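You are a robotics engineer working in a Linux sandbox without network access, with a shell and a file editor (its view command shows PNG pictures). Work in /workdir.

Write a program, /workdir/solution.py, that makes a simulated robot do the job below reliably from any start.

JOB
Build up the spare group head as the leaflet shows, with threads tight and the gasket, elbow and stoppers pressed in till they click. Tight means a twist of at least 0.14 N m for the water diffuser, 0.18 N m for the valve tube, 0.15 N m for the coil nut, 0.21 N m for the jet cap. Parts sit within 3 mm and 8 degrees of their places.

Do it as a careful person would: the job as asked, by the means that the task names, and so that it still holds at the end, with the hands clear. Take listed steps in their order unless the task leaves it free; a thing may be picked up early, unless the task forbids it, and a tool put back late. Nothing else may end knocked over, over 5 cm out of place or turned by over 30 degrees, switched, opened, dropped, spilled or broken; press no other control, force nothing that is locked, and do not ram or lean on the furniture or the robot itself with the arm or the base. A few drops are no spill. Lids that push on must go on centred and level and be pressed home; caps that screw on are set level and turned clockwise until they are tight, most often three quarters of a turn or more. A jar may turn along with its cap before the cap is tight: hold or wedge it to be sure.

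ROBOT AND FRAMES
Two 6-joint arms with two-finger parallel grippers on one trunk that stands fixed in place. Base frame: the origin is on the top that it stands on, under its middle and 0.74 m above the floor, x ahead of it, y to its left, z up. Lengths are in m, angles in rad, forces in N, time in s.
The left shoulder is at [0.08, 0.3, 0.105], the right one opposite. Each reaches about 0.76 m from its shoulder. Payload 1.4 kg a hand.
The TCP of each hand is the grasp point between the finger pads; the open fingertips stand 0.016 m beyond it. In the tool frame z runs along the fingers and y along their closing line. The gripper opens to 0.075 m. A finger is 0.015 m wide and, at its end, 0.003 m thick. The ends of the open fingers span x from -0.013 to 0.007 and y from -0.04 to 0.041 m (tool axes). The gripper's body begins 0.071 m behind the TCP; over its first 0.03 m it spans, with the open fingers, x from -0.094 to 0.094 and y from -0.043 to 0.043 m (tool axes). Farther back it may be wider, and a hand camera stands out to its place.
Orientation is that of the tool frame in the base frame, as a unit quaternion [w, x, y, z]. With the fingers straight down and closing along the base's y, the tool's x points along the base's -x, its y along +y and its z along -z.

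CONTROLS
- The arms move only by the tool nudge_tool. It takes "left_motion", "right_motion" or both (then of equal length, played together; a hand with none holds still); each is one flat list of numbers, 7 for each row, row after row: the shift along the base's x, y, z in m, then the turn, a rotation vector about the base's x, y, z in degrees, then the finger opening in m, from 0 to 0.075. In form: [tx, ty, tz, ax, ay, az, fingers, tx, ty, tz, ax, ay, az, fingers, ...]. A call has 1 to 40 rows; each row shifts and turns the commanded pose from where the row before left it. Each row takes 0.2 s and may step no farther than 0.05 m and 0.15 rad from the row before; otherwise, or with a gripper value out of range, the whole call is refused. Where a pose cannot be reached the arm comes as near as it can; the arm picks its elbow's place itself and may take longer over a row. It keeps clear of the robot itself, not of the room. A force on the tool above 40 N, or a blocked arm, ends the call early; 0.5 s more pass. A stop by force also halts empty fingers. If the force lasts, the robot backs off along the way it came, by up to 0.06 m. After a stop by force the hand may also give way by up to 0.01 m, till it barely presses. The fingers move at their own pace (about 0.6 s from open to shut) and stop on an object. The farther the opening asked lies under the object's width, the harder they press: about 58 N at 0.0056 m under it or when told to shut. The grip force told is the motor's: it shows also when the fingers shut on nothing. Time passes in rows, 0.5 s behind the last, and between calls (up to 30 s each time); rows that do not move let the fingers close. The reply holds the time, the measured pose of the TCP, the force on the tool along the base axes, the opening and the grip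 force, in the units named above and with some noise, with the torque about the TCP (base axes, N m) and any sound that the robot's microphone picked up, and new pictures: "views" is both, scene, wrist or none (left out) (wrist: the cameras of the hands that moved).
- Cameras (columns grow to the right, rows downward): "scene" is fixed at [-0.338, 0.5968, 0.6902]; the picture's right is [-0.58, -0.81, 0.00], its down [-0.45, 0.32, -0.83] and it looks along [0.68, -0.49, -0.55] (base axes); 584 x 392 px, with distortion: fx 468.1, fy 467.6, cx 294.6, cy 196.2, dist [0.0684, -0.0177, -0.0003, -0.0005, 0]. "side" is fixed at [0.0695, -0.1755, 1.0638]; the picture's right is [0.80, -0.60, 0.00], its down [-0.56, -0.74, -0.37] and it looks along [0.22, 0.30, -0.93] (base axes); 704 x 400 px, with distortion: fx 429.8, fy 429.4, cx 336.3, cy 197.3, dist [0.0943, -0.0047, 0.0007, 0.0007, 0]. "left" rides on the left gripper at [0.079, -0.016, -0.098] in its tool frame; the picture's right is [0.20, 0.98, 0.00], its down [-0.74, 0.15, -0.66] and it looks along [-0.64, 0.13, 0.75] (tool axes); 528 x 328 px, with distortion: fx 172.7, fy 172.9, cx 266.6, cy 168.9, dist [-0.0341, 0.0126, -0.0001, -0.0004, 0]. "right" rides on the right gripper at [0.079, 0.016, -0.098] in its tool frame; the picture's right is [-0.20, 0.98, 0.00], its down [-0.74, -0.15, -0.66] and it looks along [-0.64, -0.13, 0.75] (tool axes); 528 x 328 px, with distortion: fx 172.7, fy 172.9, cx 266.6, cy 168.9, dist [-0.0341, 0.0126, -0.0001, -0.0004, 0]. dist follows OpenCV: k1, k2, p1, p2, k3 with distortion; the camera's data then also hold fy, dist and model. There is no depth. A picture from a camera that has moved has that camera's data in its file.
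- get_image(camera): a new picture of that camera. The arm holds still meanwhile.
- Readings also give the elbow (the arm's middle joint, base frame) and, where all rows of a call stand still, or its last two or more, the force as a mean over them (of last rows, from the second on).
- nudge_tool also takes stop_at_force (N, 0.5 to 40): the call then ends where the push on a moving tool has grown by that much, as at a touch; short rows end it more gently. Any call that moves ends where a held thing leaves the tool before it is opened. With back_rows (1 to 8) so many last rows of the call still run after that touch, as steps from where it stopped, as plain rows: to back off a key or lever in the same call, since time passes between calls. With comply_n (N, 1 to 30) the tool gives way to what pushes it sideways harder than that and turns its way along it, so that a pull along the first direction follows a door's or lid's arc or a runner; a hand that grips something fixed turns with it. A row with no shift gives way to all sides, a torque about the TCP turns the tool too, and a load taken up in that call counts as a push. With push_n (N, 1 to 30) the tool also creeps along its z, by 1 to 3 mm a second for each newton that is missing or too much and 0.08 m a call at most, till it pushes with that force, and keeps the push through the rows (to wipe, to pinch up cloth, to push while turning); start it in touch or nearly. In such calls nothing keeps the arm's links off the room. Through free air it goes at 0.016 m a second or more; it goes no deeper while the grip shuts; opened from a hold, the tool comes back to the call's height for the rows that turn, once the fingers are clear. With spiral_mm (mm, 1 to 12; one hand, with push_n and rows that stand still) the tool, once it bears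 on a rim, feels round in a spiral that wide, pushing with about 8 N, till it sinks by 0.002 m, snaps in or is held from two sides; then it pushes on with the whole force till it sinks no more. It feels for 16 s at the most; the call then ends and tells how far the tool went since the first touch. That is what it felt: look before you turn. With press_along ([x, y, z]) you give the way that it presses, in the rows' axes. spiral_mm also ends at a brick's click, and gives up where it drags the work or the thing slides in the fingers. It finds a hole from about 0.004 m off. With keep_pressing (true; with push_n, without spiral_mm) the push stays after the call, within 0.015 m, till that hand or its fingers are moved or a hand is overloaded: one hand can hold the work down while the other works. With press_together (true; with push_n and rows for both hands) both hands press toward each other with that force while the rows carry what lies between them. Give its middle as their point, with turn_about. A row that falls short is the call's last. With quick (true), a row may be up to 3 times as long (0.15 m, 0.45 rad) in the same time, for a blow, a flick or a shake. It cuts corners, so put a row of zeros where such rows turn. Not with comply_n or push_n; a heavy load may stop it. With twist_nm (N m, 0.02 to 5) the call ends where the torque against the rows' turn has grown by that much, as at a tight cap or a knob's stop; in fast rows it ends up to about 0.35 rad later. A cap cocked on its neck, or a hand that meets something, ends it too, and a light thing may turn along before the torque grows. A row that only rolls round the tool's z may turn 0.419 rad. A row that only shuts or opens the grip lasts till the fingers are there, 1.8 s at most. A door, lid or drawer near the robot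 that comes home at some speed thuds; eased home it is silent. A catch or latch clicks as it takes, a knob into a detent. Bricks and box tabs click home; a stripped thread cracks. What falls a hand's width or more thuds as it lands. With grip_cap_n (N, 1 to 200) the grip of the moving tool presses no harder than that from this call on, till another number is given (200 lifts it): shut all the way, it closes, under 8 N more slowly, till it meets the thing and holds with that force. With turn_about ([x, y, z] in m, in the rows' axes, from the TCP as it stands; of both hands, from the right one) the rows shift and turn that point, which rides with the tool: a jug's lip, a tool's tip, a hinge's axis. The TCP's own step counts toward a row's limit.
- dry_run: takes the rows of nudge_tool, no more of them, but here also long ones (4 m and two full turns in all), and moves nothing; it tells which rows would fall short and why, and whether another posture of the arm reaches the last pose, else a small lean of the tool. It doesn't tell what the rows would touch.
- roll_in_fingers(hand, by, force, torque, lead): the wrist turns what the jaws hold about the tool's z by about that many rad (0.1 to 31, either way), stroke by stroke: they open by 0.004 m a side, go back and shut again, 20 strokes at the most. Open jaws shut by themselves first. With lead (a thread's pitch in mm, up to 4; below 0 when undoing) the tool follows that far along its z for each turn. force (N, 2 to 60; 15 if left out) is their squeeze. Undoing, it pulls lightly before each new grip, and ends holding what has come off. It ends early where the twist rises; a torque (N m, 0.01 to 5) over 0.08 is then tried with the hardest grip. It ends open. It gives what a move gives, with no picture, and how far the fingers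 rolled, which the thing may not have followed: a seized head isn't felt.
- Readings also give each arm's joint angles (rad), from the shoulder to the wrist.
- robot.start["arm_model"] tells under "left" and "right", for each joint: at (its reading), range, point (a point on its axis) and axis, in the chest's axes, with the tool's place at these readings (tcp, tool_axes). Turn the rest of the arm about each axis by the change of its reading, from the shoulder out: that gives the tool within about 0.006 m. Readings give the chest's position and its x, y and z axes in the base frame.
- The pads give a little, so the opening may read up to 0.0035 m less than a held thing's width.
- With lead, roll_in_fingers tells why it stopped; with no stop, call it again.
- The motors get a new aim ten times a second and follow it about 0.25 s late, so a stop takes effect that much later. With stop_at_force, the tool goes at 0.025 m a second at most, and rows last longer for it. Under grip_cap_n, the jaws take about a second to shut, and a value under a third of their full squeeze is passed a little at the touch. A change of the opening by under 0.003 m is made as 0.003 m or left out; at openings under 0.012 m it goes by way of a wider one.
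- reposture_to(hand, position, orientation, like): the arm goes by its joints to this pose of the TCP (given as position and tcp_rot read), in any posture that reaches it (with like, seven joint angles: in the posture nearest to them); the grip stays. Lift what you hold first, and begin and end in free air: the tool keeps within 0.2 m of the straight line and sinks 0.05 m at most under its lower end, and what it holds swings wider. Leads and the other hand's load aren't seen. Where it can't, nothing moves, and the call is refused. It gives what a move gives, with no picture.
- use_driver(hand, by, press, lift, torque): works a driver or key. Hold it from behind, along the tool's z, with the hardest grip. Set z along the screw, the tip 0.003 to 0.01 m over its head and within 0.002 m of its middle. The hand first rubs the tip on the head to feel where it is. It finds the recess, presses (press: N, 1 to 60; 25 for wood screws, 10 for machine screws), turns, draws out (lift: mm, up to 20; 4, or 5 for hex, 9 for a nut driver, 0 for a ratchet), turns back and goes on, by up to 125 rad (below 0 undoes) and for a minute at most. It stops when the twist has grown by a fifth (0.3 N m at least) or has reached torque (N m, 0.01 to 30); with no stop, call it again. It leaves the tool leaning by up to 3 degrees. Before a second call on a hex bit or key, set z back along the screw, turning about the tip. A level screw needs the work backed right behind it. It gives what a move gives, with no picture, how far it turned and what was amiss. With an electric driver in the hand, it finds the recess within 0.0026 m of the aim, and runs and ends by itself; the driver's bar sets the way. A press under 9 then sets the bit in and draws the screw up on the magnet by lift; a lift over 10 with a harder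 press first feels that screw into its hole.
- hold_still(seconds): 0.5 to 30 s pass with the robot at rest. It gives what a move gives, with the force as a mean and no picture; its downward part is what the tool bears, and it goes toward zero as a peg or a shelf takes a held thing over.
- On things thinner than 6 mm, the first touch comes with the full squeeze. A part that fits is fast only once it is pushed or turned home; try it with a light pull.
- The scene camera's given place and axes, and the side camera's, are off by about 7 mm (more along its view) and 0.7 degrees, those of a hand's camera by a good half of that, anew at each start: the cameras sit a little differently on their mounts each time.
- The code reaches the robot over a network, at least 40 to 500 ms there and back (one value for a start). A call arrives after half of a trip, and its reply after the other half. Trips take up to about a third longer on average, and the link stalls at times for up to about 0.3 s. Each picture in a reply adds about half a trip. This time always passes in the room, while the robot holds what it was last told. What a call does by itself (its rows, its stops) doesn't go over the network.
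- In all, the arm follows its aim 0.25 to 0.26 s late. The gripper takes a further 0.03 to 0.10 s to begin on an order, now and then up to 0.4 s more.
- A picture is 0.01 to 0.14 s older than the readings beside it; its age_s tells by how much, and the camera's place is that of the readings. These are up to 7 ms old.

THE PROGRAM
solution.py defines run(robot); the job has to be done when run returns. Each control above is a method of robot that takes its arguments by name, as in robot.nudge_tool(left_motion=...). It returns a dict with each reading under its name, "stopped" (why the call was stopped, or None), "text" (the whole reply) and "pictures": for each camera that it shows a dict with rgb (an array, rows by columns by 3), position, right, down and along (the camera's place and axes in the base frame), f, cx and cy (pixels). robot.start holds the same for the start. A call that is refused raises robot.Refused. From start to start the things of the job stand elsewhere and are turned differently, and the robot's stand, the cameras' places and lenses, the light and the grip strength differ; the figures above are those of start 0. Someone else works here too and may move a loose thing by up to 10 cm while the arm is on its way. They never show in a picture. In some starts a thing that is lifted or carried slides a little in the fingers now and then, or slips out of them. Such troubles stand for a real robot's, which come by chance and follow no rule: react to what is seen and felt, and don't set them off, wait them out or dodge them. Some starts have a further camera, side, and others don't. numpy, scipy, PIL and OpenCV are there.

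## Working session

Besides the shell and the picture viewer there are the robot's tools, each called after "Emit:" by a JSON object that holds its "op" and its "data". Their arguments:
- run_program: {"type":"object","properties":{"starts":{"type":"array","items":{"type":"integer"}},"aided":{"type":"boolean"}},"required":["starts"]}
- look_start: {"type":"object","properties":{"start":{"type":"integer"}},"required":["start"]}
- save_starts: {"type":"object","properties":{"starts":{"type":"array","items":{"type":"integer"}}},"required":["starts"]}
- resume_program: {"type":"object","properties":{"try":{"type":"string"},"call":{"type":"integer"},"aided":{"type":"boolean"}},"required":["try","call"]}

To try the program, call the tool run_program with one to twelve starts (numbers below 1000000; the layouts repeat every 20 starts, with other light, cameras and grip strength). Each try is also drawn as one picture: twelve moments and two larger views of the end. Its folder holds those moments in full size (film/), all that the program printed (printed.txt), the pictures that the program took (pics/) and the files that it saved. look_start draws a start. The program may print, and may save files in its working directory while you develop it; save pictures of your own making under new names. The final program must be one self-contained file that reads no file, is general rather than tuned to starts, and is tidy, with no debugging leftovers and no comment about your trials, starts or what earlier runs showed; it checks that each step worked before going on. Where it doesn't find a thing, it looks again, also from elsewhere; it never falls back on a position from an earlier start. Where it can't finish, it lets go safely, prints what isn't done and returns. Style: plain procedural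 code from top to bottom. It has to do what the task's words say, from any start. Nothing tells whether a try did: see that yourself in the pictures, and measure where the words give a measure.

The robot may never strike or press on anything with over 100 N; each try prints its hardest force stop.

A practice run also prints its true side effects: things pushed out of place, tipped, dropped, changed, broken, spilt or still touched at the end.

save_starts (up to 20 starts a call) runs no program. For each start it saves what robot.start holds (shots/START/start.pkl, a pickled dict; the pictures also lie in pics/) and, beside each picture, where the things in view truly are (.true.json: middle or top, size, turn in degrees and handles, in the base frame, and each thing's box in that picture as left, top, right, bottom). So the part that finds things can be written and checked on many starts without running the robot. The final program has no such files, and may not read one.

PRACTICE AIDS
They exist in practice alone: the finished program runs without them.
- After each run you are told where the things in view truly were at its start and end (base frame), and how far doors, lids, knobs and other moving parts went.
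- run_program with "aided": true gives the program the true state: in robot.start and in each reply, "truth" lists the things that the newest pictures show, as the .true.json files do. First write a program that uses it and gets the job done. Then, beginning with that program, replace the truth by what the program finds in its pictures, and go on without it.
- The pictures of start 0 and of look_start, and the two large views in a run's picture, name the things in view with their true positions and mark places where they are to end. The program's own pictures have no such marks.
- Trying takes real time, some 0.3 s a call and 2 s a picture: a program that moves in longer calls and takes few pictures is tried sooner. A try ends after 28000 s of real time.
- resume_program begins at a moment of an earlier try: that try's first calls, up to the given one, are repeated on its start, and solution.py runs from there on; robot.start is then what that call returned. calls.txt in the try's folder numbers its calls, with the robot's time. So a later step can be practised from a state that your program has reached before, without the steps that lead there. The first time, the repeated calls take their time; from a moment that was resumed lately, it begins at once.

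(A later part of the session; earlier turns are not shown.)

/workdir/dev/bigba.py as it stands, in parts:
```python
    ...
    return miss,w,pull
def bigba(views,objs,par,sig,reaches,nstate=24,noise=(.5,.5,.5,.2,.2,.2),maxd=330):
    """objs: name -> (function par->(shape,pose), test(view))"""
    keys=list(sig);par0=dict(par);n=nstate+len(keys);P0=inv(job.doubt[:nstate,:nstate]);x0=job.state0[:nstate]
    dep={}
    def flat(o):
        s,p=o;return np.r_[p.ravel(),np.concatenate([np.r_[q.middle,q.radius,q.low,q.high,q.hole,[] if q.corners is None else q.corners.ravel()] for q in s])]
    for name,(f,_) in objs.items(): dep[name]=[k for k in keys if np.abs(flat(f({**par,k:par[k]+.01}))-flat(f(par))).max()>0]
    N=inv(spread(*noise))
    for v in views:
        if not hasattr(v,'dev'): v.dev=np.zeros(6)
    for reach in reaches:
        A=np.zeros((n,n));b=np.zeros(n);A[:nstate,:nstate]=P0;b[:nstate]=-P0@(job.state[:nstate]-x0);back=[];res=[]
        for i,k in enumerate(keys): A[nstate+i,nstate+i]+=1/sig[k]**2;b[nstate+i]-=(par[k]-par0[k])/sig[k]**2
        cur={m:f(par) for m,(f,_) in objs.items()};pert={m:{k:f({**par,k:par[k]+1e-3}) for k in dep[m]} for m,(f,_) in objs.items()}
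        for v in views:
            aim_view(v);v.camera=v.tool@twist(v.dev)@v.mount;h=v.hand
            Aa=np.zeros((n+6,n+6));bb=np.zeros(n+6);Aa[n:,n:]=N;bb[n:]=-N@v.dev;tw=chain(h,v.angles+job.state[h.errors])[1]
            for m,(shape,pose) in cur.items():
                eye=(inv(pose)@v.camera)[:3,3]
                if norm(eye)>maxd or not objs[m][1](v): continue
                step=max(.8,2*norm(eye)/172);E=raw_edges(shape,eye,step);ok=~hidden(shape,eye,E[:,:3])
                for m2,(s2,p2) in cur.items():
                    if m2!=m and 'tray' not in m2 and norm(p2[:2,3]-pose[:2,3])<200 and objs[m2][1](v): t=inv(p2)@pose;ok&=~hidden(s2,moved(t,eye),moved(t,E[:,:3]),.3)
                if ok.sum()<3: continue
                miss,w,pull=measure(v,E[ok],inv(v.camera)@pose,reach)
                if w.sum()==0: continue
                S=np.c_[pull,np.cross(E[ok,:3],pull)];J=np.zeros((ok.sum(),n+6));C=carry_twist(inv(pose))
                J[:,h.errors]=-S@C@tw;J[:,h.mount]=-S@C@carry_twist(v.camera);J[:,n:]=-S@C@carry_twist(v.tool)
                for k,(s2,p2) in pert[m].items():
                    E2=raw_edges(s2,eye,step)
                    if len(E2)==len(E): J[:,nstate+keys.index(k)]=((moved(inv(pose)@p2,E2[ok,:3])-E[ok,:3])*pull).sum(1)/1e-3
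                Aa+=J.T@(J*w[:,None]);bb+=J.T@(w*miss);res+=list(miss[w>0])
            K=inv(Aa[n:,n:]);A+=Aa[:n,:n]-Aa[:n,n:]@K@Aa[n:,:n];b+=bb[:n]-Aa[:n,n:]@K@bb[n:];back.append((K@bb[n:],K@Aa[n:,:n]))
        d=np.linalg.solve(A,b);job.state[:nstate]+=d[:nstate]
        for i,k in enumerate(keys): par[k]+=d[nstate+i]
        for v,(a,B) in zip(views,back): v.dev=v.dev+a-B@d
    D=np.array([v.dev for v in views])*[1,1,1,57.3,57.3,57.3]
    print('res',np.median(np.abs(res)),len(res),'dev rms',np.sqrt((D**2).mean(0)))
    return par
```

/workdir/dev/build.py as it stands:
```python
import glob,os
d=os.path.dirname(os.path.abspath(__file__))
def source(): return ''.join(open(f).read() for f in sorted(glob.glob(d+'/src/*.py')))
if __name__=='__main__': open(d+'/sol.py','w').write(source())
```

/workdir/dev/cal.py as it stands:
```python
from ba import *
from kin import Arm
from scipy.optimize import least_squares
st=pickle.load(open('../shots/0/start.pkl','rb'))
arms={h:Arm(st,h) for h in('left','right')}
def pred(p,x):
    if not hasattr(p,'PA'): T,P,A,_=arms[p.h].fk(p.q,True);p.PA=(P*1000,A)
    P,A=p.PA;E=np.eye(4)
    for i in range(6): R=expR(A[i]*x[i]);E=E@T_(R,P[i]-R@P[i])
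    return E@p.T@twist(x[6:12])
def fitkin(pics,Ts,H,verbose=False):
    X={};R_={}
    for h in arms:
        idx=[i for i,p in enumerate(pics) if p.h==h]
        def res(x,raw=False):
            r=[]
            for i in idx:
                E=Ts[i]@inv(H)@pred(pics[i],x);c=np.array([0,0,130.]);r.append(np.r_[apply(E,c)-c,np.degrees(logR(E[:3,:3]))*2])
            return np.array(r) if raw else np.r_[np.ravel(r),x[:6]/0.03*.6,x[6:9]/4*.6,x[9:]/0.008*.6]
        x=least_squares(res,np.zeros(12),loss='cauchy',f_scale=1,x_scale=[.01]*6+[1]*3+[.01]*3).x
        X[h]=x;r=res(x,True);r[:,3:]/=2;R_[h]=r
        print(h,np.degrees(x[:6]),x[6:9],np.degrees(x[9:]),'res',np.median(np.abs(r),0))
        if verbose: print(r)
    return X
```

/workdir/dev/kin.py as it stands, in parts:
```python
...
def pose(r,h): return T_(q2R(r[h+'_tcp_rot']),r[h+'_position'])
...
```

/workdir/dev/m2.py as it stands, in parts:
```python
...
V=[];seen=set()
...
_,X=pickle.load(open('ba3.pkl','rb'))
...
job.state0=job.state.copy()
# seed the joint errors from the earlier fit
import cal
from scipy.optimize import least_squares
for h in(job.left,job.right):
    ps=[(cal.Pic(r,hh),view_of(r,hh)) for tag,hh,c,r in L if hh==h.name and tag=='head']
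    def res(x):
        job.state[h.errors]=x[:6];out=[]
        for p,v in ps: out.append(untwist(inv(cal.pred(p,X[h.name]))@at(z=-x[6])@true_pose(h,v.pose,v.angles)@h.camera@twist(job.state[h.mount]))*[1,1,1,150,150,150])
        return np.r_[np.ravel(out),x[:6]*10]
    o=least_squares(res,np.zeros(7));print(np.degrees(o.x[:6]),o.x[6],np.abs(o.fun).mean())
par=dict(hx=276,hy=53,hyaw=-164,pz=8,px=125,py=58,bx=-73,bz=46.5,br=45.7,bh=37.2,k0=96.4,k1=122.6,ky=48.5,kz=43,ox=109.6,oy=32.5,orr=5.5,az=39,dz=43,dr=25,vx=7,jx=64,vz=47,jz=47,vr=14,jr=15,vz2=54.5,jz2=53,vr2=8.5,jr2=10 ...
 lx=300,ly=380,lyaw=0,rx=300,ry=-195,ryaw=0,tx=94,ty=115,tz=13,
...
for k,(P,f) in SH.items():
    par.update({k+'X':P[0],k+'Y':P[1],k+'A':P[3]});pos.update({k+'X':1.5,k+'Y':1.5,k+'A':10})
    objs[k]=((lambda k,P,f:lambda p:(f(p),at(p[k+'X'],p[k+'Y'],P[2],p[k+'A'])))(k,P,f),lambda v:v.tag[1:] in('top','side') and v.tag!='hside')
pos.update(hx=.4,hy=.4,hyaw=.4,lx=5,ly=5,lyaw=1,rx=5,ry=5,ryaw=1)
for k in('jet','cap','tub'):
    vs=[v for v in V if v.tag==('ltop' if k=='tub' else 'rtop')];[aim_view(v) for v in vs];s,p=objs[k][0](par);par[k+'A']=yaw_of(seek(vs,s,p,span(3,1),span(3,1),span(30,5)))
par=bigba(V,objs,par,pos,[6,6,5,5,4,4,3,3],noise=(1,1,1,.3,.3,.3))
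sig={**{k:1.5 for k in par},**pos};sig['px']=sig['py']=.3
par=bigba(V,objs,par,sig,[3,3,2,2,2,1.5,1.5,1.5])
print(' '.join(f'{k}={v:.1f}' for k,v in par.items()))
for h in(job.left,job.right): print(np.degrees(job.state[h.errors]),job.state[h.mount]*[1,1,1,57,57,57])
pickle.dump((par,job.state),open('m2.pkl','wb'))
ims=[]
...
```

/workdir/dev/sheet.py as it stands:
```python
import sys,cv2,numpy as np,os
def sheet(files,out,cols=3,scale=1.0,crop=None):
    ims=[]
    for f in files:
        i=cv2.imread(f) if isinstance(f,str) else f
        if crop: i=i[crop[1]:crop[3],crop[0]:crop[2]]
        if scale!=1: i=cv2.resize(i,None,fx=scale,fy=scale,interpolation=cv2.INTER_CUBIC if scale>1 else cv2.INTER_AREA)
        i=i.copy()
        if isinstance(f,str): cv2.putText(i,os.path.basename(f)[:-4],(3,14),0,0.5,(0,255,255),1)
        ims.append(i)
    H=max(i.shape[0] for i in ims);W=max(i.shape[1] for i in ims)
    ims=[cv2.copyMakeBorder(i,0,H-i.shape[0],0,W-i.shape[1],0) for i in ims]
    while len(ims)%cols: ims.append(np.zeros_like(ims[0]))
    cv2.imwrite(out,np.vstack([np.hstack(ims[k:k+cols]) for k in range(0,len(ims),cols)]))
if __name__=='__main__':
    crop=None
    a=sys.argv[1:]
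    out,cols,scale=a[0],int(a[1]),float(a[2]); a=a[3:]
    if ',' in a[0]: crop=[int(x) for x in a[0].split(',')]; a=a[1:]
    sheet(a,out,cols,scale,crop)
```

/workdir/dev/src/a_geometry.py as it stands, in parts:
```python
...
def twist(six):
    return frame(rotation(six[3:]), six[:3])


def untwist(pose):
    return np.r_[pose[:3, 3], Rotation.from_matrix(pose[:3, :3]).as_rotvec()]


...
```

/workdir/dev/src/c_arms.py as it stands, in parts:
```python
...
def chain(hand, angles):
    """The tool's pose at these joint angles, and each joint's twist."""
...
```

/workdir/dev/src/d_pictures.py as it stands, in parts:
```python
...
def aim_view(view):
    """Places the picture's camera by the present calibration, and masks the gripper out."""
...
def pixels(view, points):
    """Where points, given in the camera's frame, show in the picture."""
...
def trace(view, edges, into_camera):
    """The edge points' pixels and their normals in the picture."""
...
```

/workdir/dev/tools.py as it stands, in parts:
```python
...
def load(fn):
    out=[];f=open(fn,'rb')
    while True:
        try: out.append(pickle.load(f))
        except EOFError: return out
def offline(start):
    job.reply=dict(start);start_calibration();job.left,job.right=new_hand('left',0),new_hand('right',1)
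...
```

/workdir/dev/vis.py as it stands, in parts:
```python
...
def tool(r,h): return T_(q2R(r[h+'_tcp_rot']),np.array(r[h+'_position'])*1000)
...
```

View /tmp/a.png

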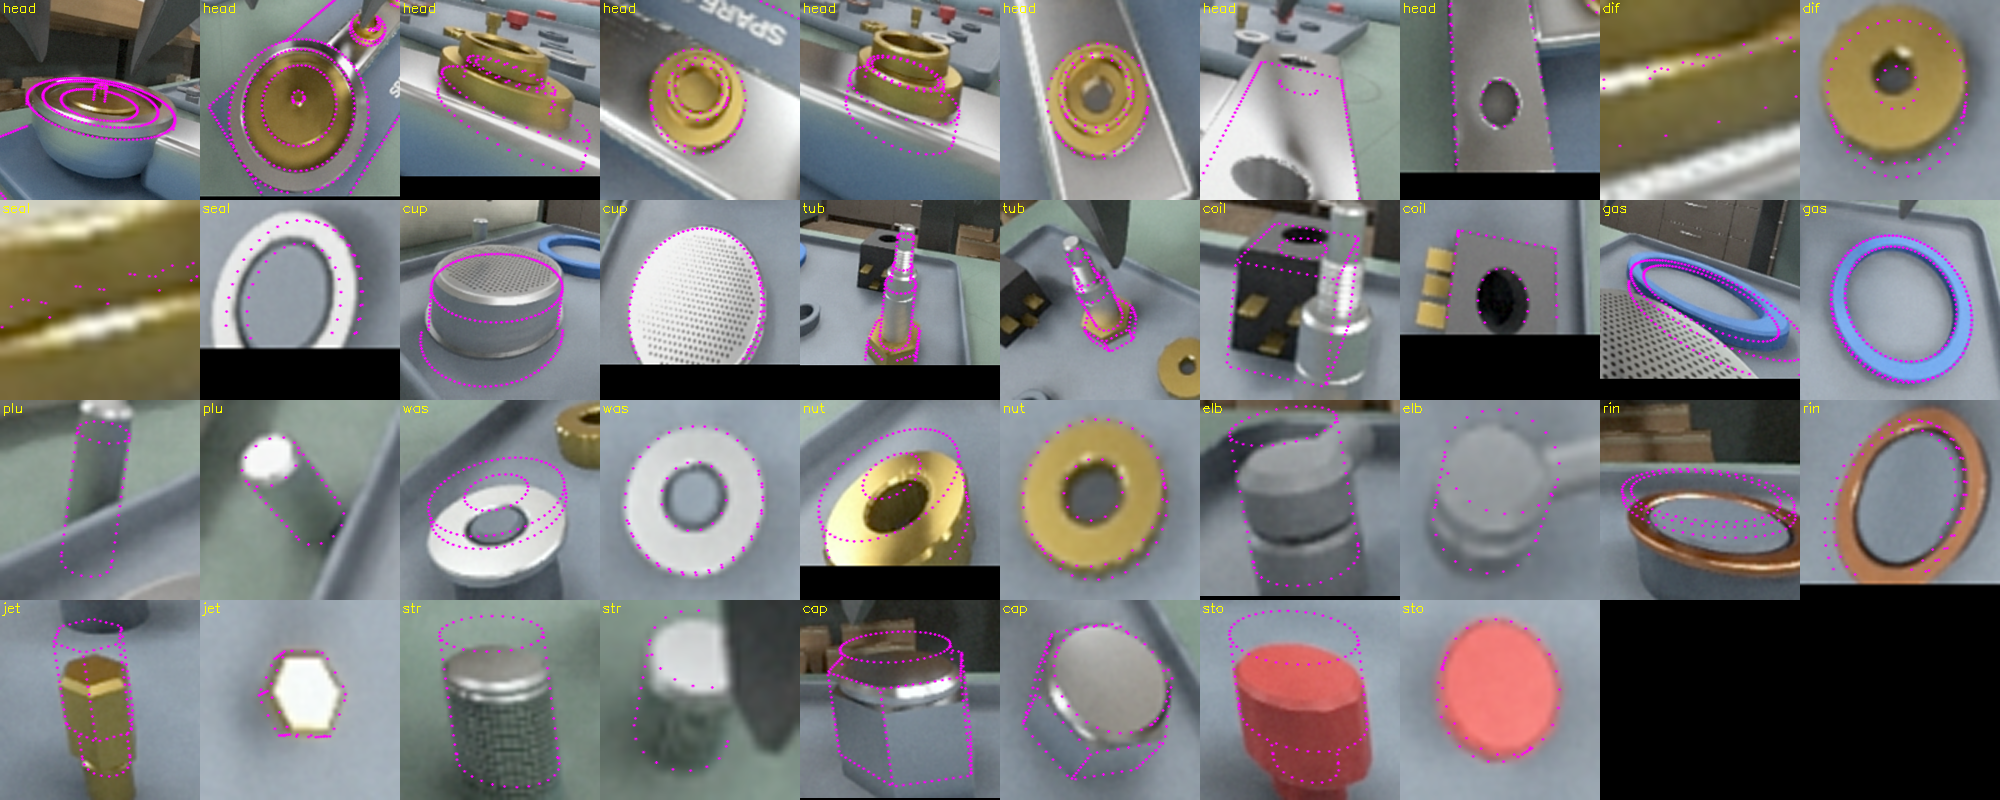

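```bash
cd /workdir/dev; python3 - <<'E'
s=open('m2.py').read()
a=s.index("# seed the joint");b=s.index("par=dict(hx")
s=s[:a]+'''import cal
k=0
for tag,h,c,r in L:
    if k<len(V) and h in r['pictures'] and np.abs(V[k].pose[:3,3]-1000*np.array(r[h+'_position'])).max()<1e-6 and V[k].hand.name==h and V[k].tag==tag:
        v=V[k];k+=1;aim_view(v);v.dev=untwist(inv(v.tool)@at(z=1.5)@cal.pred(cal.Pic(r,h),X[h])@inv(v.mount))
assert k==len(V)
job.doubt[:24,:24]=np.eye(24)*1e-12
'''+s[b:]
s=s.replace("vs=[v for v in V if v.tag==('ltop' if k=='tub' else 'rtop')];[aim_view(v) for v in vs]","vs=[v for v in V if v.tag==('ltop' if k=='tub' else 'rtop')];[setattr(v,'camera',v.tool@twist(v.dev)@v.mount) for v in vs]")
s=s.replace("k+'X':1.5,k+'Y':1.5","k+'X':.3,k+'Y':.3").replace("hx=.4,hy=.4,hyaw=.4","hx=.02,hy=.02,hyaw=.02")
s=s.replace("noise=(1,1,1,.3,.3,.3))","noise=(8,8,8,2,2,2))").replace("[3,3,2,2,2,1.5,1.5,1.5])","[3,3,2,2,2,1.5,1.5,1.5],noise=(8,8,8,2,2,2))")
s=s.replace("pickle.dump((par,job.state),open('m2.pkl','wb'))","pickle.dump((par,job.state,[(v.hand.name,v.tag,v.pose,v.angles,v.camera,v.info) for v in V]),open('m2.pkl','wb'))")
open('m3.py','w').write(s)
b=open('bigba.py').read().replace("K=inv(Aa[n:,n:]);","v.info=Aa[n:,n:].copy();K=inv(Aa[n:,n:]);");open('bigba.py','w').write(b)
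E
time python3 m3.py
```

```text
res 0.40889403223991394 40558 dev rms [2.46 1.78 2.38 0.73 0.97 2.27]
res 0.2885858565568924 40119 dev rms [2.66 1.76 3.11 0.72 1.   2.22]
hx=276.0 hy=53.0 hyaw=-164.0 pz=5.7 px=125.4 py=57.9 bx=-71.7 bz=44.4 br=45.8 bh=37.1 k0=97.0 k1=123.2 ky=48.4 kz=40.4 ox=110.2 oy=32.4 orr=5.5 az=36.8 dz=41.4 dr=25.2 vx=8.2 jx=64.7 vz=45.1 jz=44.9 vr=13.8 jr=14.8 vz2=52.9 jz2=50.7 vr2=8.4 jr2=10.4 vh=6.5 jh=9.1 sz=51.4 sr=3.8 lx=299.9 ly=375.2 lyaw=0.1 rx=301.2 ry=-194.7 ryaw=0.0 tx=93.7 ty=113.6 tz=15.3 dif_r=14.5 dif_h=4.4 seal_r=14.2 seal_h=9.9 cup_r=27.9 cup_f=30.0 tub_f=25.1 tub_z=11.1 tub_r=8.0 tub_z2=44.5 tub_r2=4.9 tub_z3=55.5 tub_r3=3.9 coil_x=16.9 coil_y=17.8 coil_h=8.3 gas_r=36.5 gas_h=29.0 gas_z=7.1 plu_r=5.4 was_r=11.9 was_h=5.6 nut_r=12.1 nut_h=5.5 elb_r=8.2 rin_r=15.0 rin_h=11.8 jet_f=10.2 jet_z=8.2 jet_r=3.9 str_r=7.7 cap_f=29.0 cap_z=21.8 cap_r=13.3 sto_r=8.4 sto_z=7.1 sto_s=4.8 difX=245.9 difY=302.3 difA=-90.4 sealX=242.8 sealY=359.7 sealA=-91.3 cupX=252.4 cupY=437.7 cupA=-87.6 tubX=301.1 tubY=299.5 tubA=-89.6 coilX=359.5 coilY=324.7 coilA=-89.8 gasX=343.5 gasY=433.5 gasA=-87.8 pluX=297.8 pluY=504.6 pluA=0.1 wasX=245.4 wasY=-116.1 wasA=-0.0 nutX=300.9 nutY=-116.4 nutA=0.5 elbX=351.3 elbY=-116.4 elbA=0.1 rinX=356.7 rinY=-179.8 rinA=0.4 jetX=285.7 jetY=-179.9 jetA=24.2 strX=315.4 strY=-345.4 strA=-0.1 capX=365.7 capY=-236.6 capA=24.0 stoX=271.6 stoY=-241.3 stoA=-0.2
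[ 0. -0. -0. -0.  0. -0.] [-2.23 -3.32 -5.32  0.16  0.14  0.14]
[-0. -0.  0.  0. -0.  0.] [ 2.1   4.43  0.61  0.23  0.02 -0.06]
real	0m28.822s
user	0m54.244s
sys	0m0.436s
```

View /tmp/a.png

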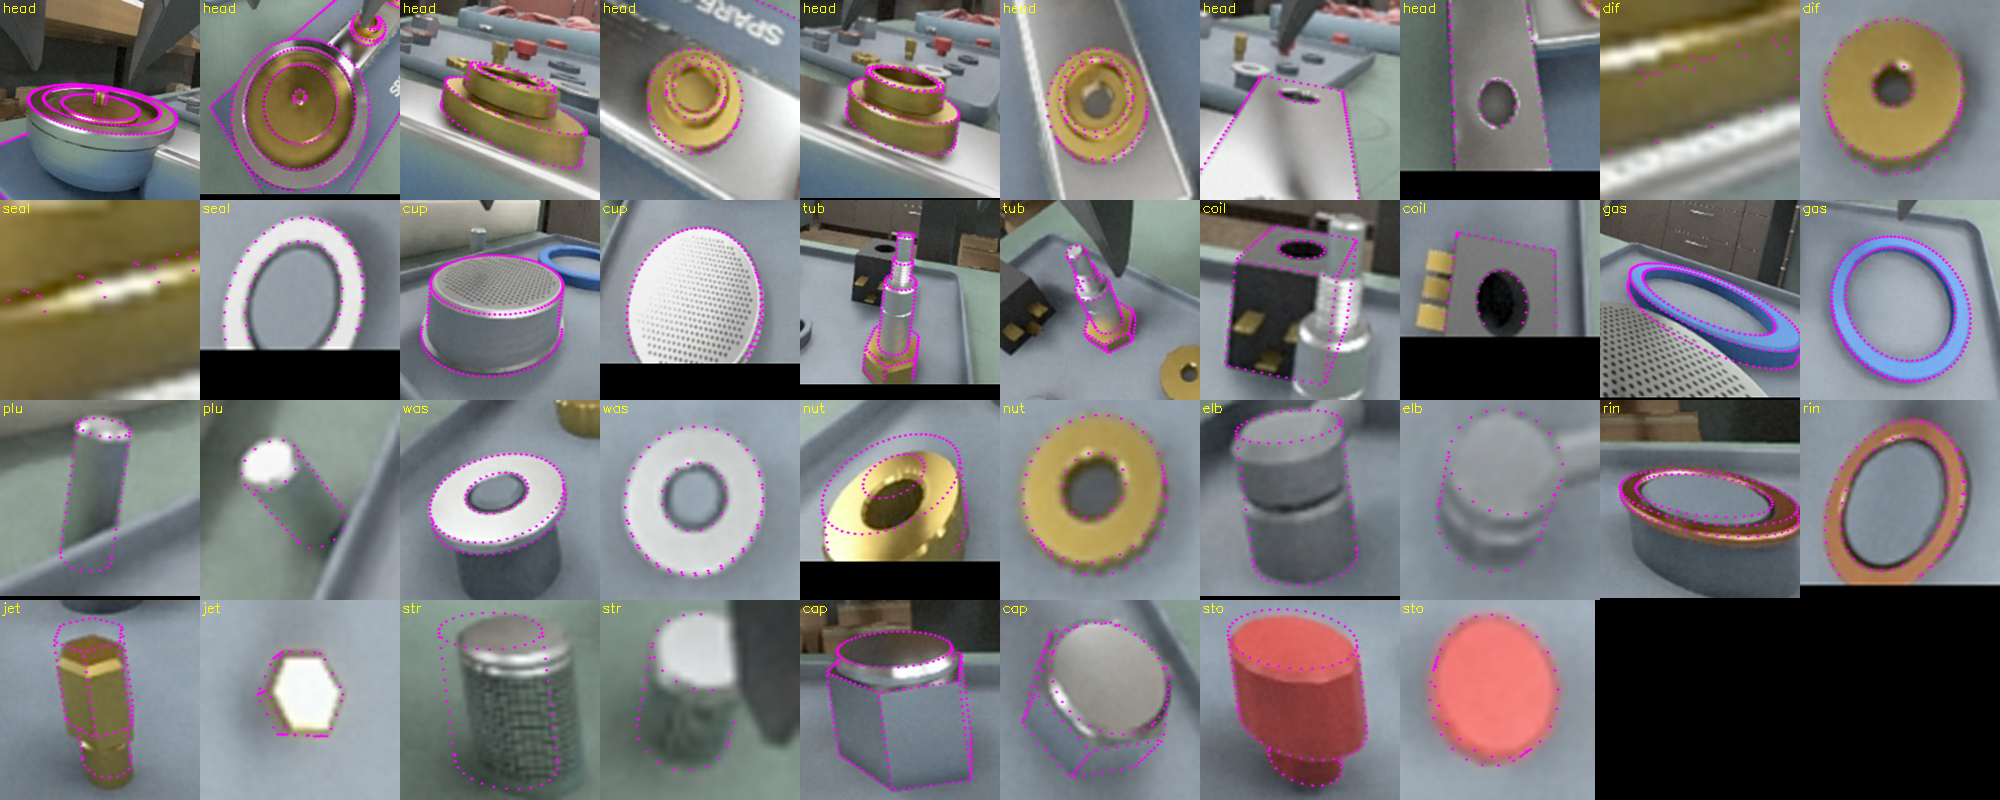

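```bash
cd /workdir/dev; cat > m4.py <<'E'
from tools import *
from scipy.optimize import least_squares
offline(pickle.load(open('../shots/0/start.pkl','rb')))
par,state,W=pickle.load(open('m2.pkl','rb'));job.state=state
def run(terms,show=False):
    sig=np.r_[[.03]*6,np.array([5]*3)*('base' in terms),np.array([.02]*2)*('tilt' in terms),np.array([5,5,5,.01,.01,.01])*(1 if 'mount' in terms else .0),np.array([.03]*3)*('sag' in terms),np.array([.02]*6)*('gain' in terms)]
    n=len(sig)
    def res(X,raw=False):
        out=[]
        for name,tag,pose,q,cam,info in W:
            h=getattr(job,name);x=X[:n]*sig if name=='left' else X[n:2*n]*sig
            T,tw=chain(h,q);g=np.array([(np.cross(tw[3:,i],T[:3,3]-T[:3,2]*100)+tw[:3,i])[2] for i in(1,2,3)])/300
            off=x[:6].copy();off[1:4]+=x[17:20]*g;off+=x[20:26]*(q-h.zero)
            B=at(*h.base)@twist(np.r_[x[6:9],x[9:11],0])@inv(at(*h.base))
            tool=B@chain(h,q+off)[0]@inv(T)@pose;mount=h.camera@twist(state[h.mount]+x[11:17])
            H=at(276,53)@at(*X[-4:]*[.5,.5,3,.4])@at(-276,-53) if tag in('head','hside','grip','fing') else np.eye(4)
            out.append(untwist(inv(tool)@H@cam@inv(mount))*[1,1,1,57.3,57.3,57.3])
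        out=np.array(out)
        return out if raw else np.r_[(out/[.6,.6,.6,.2,.2,.2]).ravel(),X]
    o=least_squares(res,np.zeros(2*n+4),loss='cauchy',f_scale=1.5,max_nfev=25);r=res(o.x,True)
    print(terms,'cost',round(o.cost),'med',np.median(np.abs(r),0),'head',o.x[-4:]*[.5,.5,3,.4])
    for x in(o.x[:n]*sig,o.x[n:2*n]*sig): print('    off',np.degrees(x[:6]),'base',x[6:9],np.degrees(x[9:11]),'mnt',x[11:14],np.degrees(x[14:17]),'sag',np.degrees(x[17:20]),'gain',x[20:26]*100)
    if show:
        for w,e in zip(W,r): print(w[0][0],w[1],np.round(w[2][:3,3]),e)
for t in ([],['base'],['mount'],['base','mount'],['base','tilt'],['base','sag'],['base','gain']): run(t)
E
time python3 m4.py
```

```text
[] cost 424 med [0.79 0.8  0.91 0.37 0.38 0.17] head [0.62 1.38 6.22 0.  ]
    off [ 0.44 -0.52  0.03 -0.07  0.18 -2.01] base [ 0. -0. -0.] [0. 0.] mnt [-0. -0. -0.] [0. 0. 0.] sag [0. 0. 0.] gain [ 0.  0. -0. -0.  0. -0.]
    off [-0.47 -0.8   0.39  0.01 -0.61  1.73] base [ 0. -0. -0.] [0. 0.] mnt [-0.  0.  0.] [-0. -0.  0.] sag [ 0. -0.  0.] gain [-0.  0. -0.  0. -0. -0.]
['base'] cost 384 med [0.55 0.59 0.61 0.41 0.37 0.18] head [0.55 0.47 5.64 0.01]
    off [ 0.24 -0.13  0.65 -1.08  0.2  -2.19] base [-1.94 -1.3   4.55] [0. 0.] mnt [ 0.  0. -0.] [-0.  0.  0.] sag [ 0.  0. -0.] gain [ 0.  0.  0. -0.  0.  0.]
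    off [-0.29 -0.57  1.53 -1.25 -0.59  1.9 ] base [ 0.91 -1.13  5.97] [-0. -0.] mnt [-0.  0.  0.] [-0. -0.  0.] sag [-0.  0. -0.] gain [ 0.  0.  0. -0.  0.  0.]
['mount'] cost 343 med [0.53 0.6  0.63 0.3  0.29 0.17] head [1.13 1.75 5.57 0.  ]
    off [ 0.29 -0.12  0.64 -0.86 -0.07 -2.01] base [ 0. -0.  0.] [-0. -0.] mnt [ 0.33  2.22 -3.51] [-0.4  -0.02  0.17] sag [-0.  0.  0.] gain [-0. -0.  0. -0. -0.  0.]
    off [-0.37 -0.47  0.92 -0.87 -0.3   1.76] base [-0.  0.  0.] [-0.  0.] mnt [-0.15  3.   -3.43] [0.35 0.16 0.22] sag [-0.  0.  0.] gain [-0. -0. -0.  0.  0.  0.]
['base', 'mount'] cost 326 med [0.43 0.38 0.66 0.31 0.27 0.17] head [0.28 0.93 5.16 0.01]
    off [ 0.26  0.21  0.76 -1.33 -0.04 -2.  ] base [-1.66 -0.36  3.05] [-0.  0.] mnt [ 0.38  1.23 -3.03] [-0.38 -0.05  0.18] sag [-0.  0. -0.] gain [ 0. -0. -0.  0. -0.  0.]
    off [-0.23 -0.3   0.94 -1.05 -0.34  1.84] base [-0.18 -1.4   1.59] [0. 0.] mnt [-0.09  2.35 -3.05] [0.32 0.11 0.23] sag [ 0. -0.  0.] gain [-0. -0.  0. -0.  0.  0.]
['base', 'tilt'] cost 333 med [0.61 0.53 0.51 0.28 0.21 0.17] head [ 0.5   0.39  3.13 -0.02]
    off [ 0.14  0.64  0.79 -1.36 -0.02 -2.29] base [-0.87 -1.14  4.59] [ 0.03 -0.89] mnt [-0. -0.  0.] [ 0. -0. -0.] sag [ 0.  0. -0.] gain [-0. -0. -0.  0.  0. -0.]
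    off [-0.41 -0.02  1.5  -1.27 -0.95  1.82] base [ 2.09 -1.5   5.65] [-0.16 -0.72] mnt [ 0.  0. -0.] [ 0.  0. -0.] sag [-0.  0.  0.] gain [-0. -0.  0. -0. -0.  0.]
['base', 'sag'] cost 359 med [0.4  0.56 0.7  0.44 0.31 0.17] head [0.26 0.44 4.27 0.01]
    off [ 0.26 -0.81  0.57 -1.49  0.14 -2.17] base [-2.16 -0.96  5.62] [ 0. -0.] mnt [ 0.  0. -0.] [0. 0. 0.] sag [-0.69 -0.61 -0.59] gain [ 0. -0. -0.  0.  0.  0.]
    off [-0.33 -1.05  0.15 -1.24 -0.58  1.86] base [ 0.3  -1.12  5.47] [0. 0.] mnt [ 0.  0. -0.] [-0. -0.  0.] sag [-0.57 -1.65  0.73] gain [ 0. -0.  0. -0.  0.  0.]
['base', 'gain'] cost 356 med [0.33 0.54 0.51 0.38 0.39 0.18] head [ 0.67  0.27  5.16 -0.03]
    off [ 0.29 -0.1   0.24 -0.85  0.17 -2.15] base [-1.31 -0.86  2.9 ] [-0. -0.] mnt [-0. -0. -0.] [ 0.  0. -0.] sag [0. 0. 0.] gain [ 0.12  1.33  0.74 -0.55 -0.62  0.13]
    off [-0.41 -0.9   1.07 -0.73 -0.64  1.84] base [ 1.08 -0.63  1.38] [-0. -0.] mnt [ 0. -0. -0.] [-0. -0. -0.] sag [-0.  0. -0.] gain [ 0.08  0.58 -0.54 -1.88 -0.35 -0.  ]
real	2m52.126s
user	3m3.006s
sys	0m0.052s
```

```bash
cd /workdir/dev; python3 - <<'E'
b=open('bigba.py').read()
b=b.replace("aim_view(v);v.camera=v.tool@twist(v.dev)@v.mount;h=v.hand","""aim_view(v);h=v.hand;base_tool=v.tool;v.tool=extra(v,par,base_tool);lens(v,par)
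            if hasattr(v,'keep'): v.dev=untwist(inv(v.tool)@v.keep@inv(v.mount));del v.keep
            v.camera=v.tool@twist(v.dev)@v.mount
            ex={k:untwist(inv(v.tool)@extra(v,{**par,k:par[k]+.01},base_tool))/.01 for k in keys if k.startswith('_'+h.name[0])}""")
b=b.replace("                for k,(s2,p2) in pert[m].items():","""                for k,e in ex.items(): J[:,nstate+keys.index(k)]=J[:,n:]@e
                pts,sp,nr=trace(v,E[ok],inv(v.camera)@pose)
                for k in keys:
                    if k.startswith('@'+h.name[0]): lens(v,{**par,k:par[k]+.01});J[:,nstate+keys.index(k)]=((pixels(v,pts)-sp)*nr).sum(1)/.01;lens(v,par)
                for k,(s2,p2) in pert[m].items():""")
b=b.replace("def bigba(","""def extra(v,par,tool):
    g=lambda k:par.get('_'+v.hand.name[0]+k,0);h=v.hand
    B=at(*h.base)@twist([g('bx'),g('by'),g('bz'),np.radians(g('ax')),np.radians(g('ay')),0])@inv(at(*h.base))
    return B@tool@at(g('tx'),g('ty'),g('tz'))
def lens(v,par):
    g=lambda k:par.get('@'+v.hand.name[0]+k,0)
    v.focal=np.array([172.7,172.9])+g('f');v.centre=np.array([266.6+g('cx'),168.9+g('cy')]);v.lens=np.array([-0.0341+g('k')/100,0.0126,-0.0001,-0.0004,0])
def bigba(""")
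open('bigba.py','w').write(b)
s=open('m3.py').read()
a=s.index("import cal");b=s.index("par=dict(hx")
s=s[:a]+s[b:]
a=s.index("for k in('jet','cap','tub')");b=s.index("print(' '.join(f'{k}=")
s=s[:a]+'''par,_,W=pickle.load(open('m2.pkl','rb'))
for k in 'pz bz kz az dz vz jz vz2 jz2 sz'.split(): par[k]+=4.3
for k in 'bx k0 k1 ox vx jx'.split(): par[k]-=.6
for v,w in zip(V,W): v.keep=at(z=4.3*(v.tag in('head','hside','grip','fing')))@w[4]
ex={f'_{h}{k}':4 for h in 'lr' for k in sys.argv[1].split(',') if k};ex.update({f'@{h}{k}':2 for h in 'lr' for k in sys.argv[2].split(',') if k});par.update({k:0 for k in ex})
pos.update(hx=.3,hy=.3,hyaw=.3)
sig={**{k:1.5 for k in par},**pos,**ex};sig['px']=sig['py']=.3
par=bigba(V,objs,par,sig,[3,3,3],noise=(1,1,1,.3,.3,.3))
for v in V: v.dev*=0
par=bigba(V,objs,par,sig,[4,4,3,3,2,2,2,1.5,1.5,1.5],noise=(.7,.7,.7,.25,.25,.25))
'''+s[b:].replace("'m2.pkl'","'m5.pkl'")
s=s.replace("print(' '.join(f'{k}={v:.1f}' for k,v in par.items()))","print(' '.join(f'{k}={v:.1f}' for k,v in par.items() if k[-1] not in 'XYA' and (len(sys.argv)>3 or k[0] in '_@' or k[-1]=='z' and '_' not in k)))")
open('m5.py','w').write(s)
E
export OMP_NUM_THREADS=1 OPENBLAS_NUM_THREADS=1
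(python3 m5.py bx,by,bz "" > /tmp/o1 & python3 m5.py bx,by,bz,tx,ty,tz f,cx,cy,k > /tmp/o2; wait; python3 m5.py "" "" > /tmp/o3 & python3 m5.py bx,by,bz,tx,ty,tz "" all > /tmp/o4; wait); tail -n 5 /tmp/o[1-4]
```

```text
==> /tmp/o1 <==
res 0.3280443772673607 40268 dev rms [0.88 0.87 0.98 0.4  0.56 0.4 ]
res 0.2663195803761482 39620 dev rms [0.49 0.56 0.62 0.29 0.26 0.18]
pz=11.1 bz=49.6 kz=45.7 az=41.9 dz=46.6 vz=50.5 jz=50.4 sz=56.4 tz=15.7 _lbx=-2.1 _lby=-1.3 _lbz=5.4 _rbx=0.4 _rby=-1.0 _rbz=3.2
[ 0.24  0.05  1.   -1.54  0.25 -2.01] [-1.61 -3.21 -6.89 -0.13 -0.06  0.19]
[-0.32 -0.25  0.88 -0.75 -0.42  2.11] [ 1.27  5.   -0.78  0.33  0.38 -0.12]

==> /tmp/o2 <==
res 0.32449813187122345 40402 dev rms [0.68 0.86 0.85 0.4  0.54 0.39]
res 0.2774513214826584 39804 dev rms [0.4  0.57 0.56 0.26 0.26 0.21]
pz=10.7 bz=49.4 kz=45.8 az=42.0 dz=46.4 vz=50.5 jz=50.4 sz=56.2 tz=15.3 _lbx=-1.8 _lby=-0.8 _lbz=2.7 _ltx=0.3 _lty=-0.1 _ltz=-3.9 _rbx=-0.2 _rby=-1.3 _rbz=1.0 _rtx=0.8 _rty=0.2 _rtz=-1.6 @lf=-0.4 @lcx=-0.2 @lcy=0.2 @lk=0.1 @rf=-0.8 @rcx=-0.2 @rcy=-1.6 @rk=-0.2
[ 0.35  0.18  0.7  -1.28  0.23 -2.07] [-2.03 -3.89 -5.3  -0.15  0.06  0.14]
[-0.37 -0.08  0.51 -0.56 -0.46  2.05] [ 1.29  5.13  0.55  0.62  0.33 -0.13]

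==> /tmp/o3 <==
res 0.32709071040153503 40233 dev rms [0.93 0.91 1.21 0.4  0.55 0.4 ]
res 0.2840638607740402 39705 dev rms [0.53 0.59 0.67 0.24 0.22 0.19]
pz=11.1 bz=49.4 kz=45.9 az=41.9 dz=46.4 vz=50.3 jz=50.2 sz=56.1 tz=15.3
[ 0.43 -0.25  0.23 -0.42  0.22 -2.07] [-2.09 -2.79 -7.18 -0.12  0.09  0.17]
[-0.45 -0.42  0.42 -0.25 -0.37  2.14] [ 1.01  5.37 -1.2   0.37  0.46 -0.13]

==> /tmp/o4 <==
res 0.327107310295105 40327 dev rms [0.68 0.86 0.87 0.4  0.55 0.39]
res 0.2819911316037178 39730 dev rms [0.39 0.57 0.59 0.27 0.25 0.2 ]
hx=276.2 hy=53.4 hyaw=-163.9 pz=10.7 px=124.9 py=58.0 bx=-71.7 bz=49.5 br=45.7 bh=36.8 k0=96.7 k1=122.9 ky=48.6 kz=45.9 ox=109.9 oy=32.4 orr=5.5 az=42.1 dz=46.4 dr=25.1 vx=8.1 jx=64.3 vz=50.6 jz=50.5 vr=13.7 jr=14.8 vz2=58.4 jz2=56.1 vr2=8.3 jr2=10.0 vh=6.5 jh=9.1 sz=56.3 sr=3.2 lx=299.9 ly=375.4 lyaw=-0.0 rx=301.0 ry=-194.9 ryaw=0.0 tx=93.8 ty=113.9 tz=15.3 dif_r=14.5 dif_h=4.4 seal_r=14.2 seal_h=9.9 cup_r=27.8 cup_f=30.1 tub_f=25.3 tub_z=10.0 tub_r=8.0 tub_z2=44.4 tub_r2=4.9 tub_z3=56.9 tub_r3=3.9 coil_x=16.9 coil_y=17.8 coil_h=8.3 gas_r=36.6 gas_h=29.1 gas_z=7.0 plu_r=5.4 was_r=11.9 was_h=5.6 nut_r=12.1 nut_h=5.7 elb_r=8.3 rin_r=14.9 rin_h=11.7 jet_f=10.2 jet_z=9.1 jet_r=3.9 str_r=7.8 cap_f=29.1 cap_z=22.6 cap_r=12.6 sto_r=8.4 sto_z=8.3 sto_s=4.3 _lbx=-1.7 _lby=-0.7 _lbz=3.0 _ltx=0.5 _lty=0.0 _ltz=-3.6 _rbx=-0.5 _rby=-1.1 _rbz=-0.5 _rtx=0.7 _rty=0.4 _rtz=-3.2
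[ 0.38  0.2   0.7  -1.27  0.27 -2.04] [-2.08 -3.87 -5.3  -0.13  0.08  0.14]
[-0.41 -0.17  0.27 -0.29 -0.45  1.98] [ 1.31  4.62  0.54  0.34  0.34 -0.09]
```

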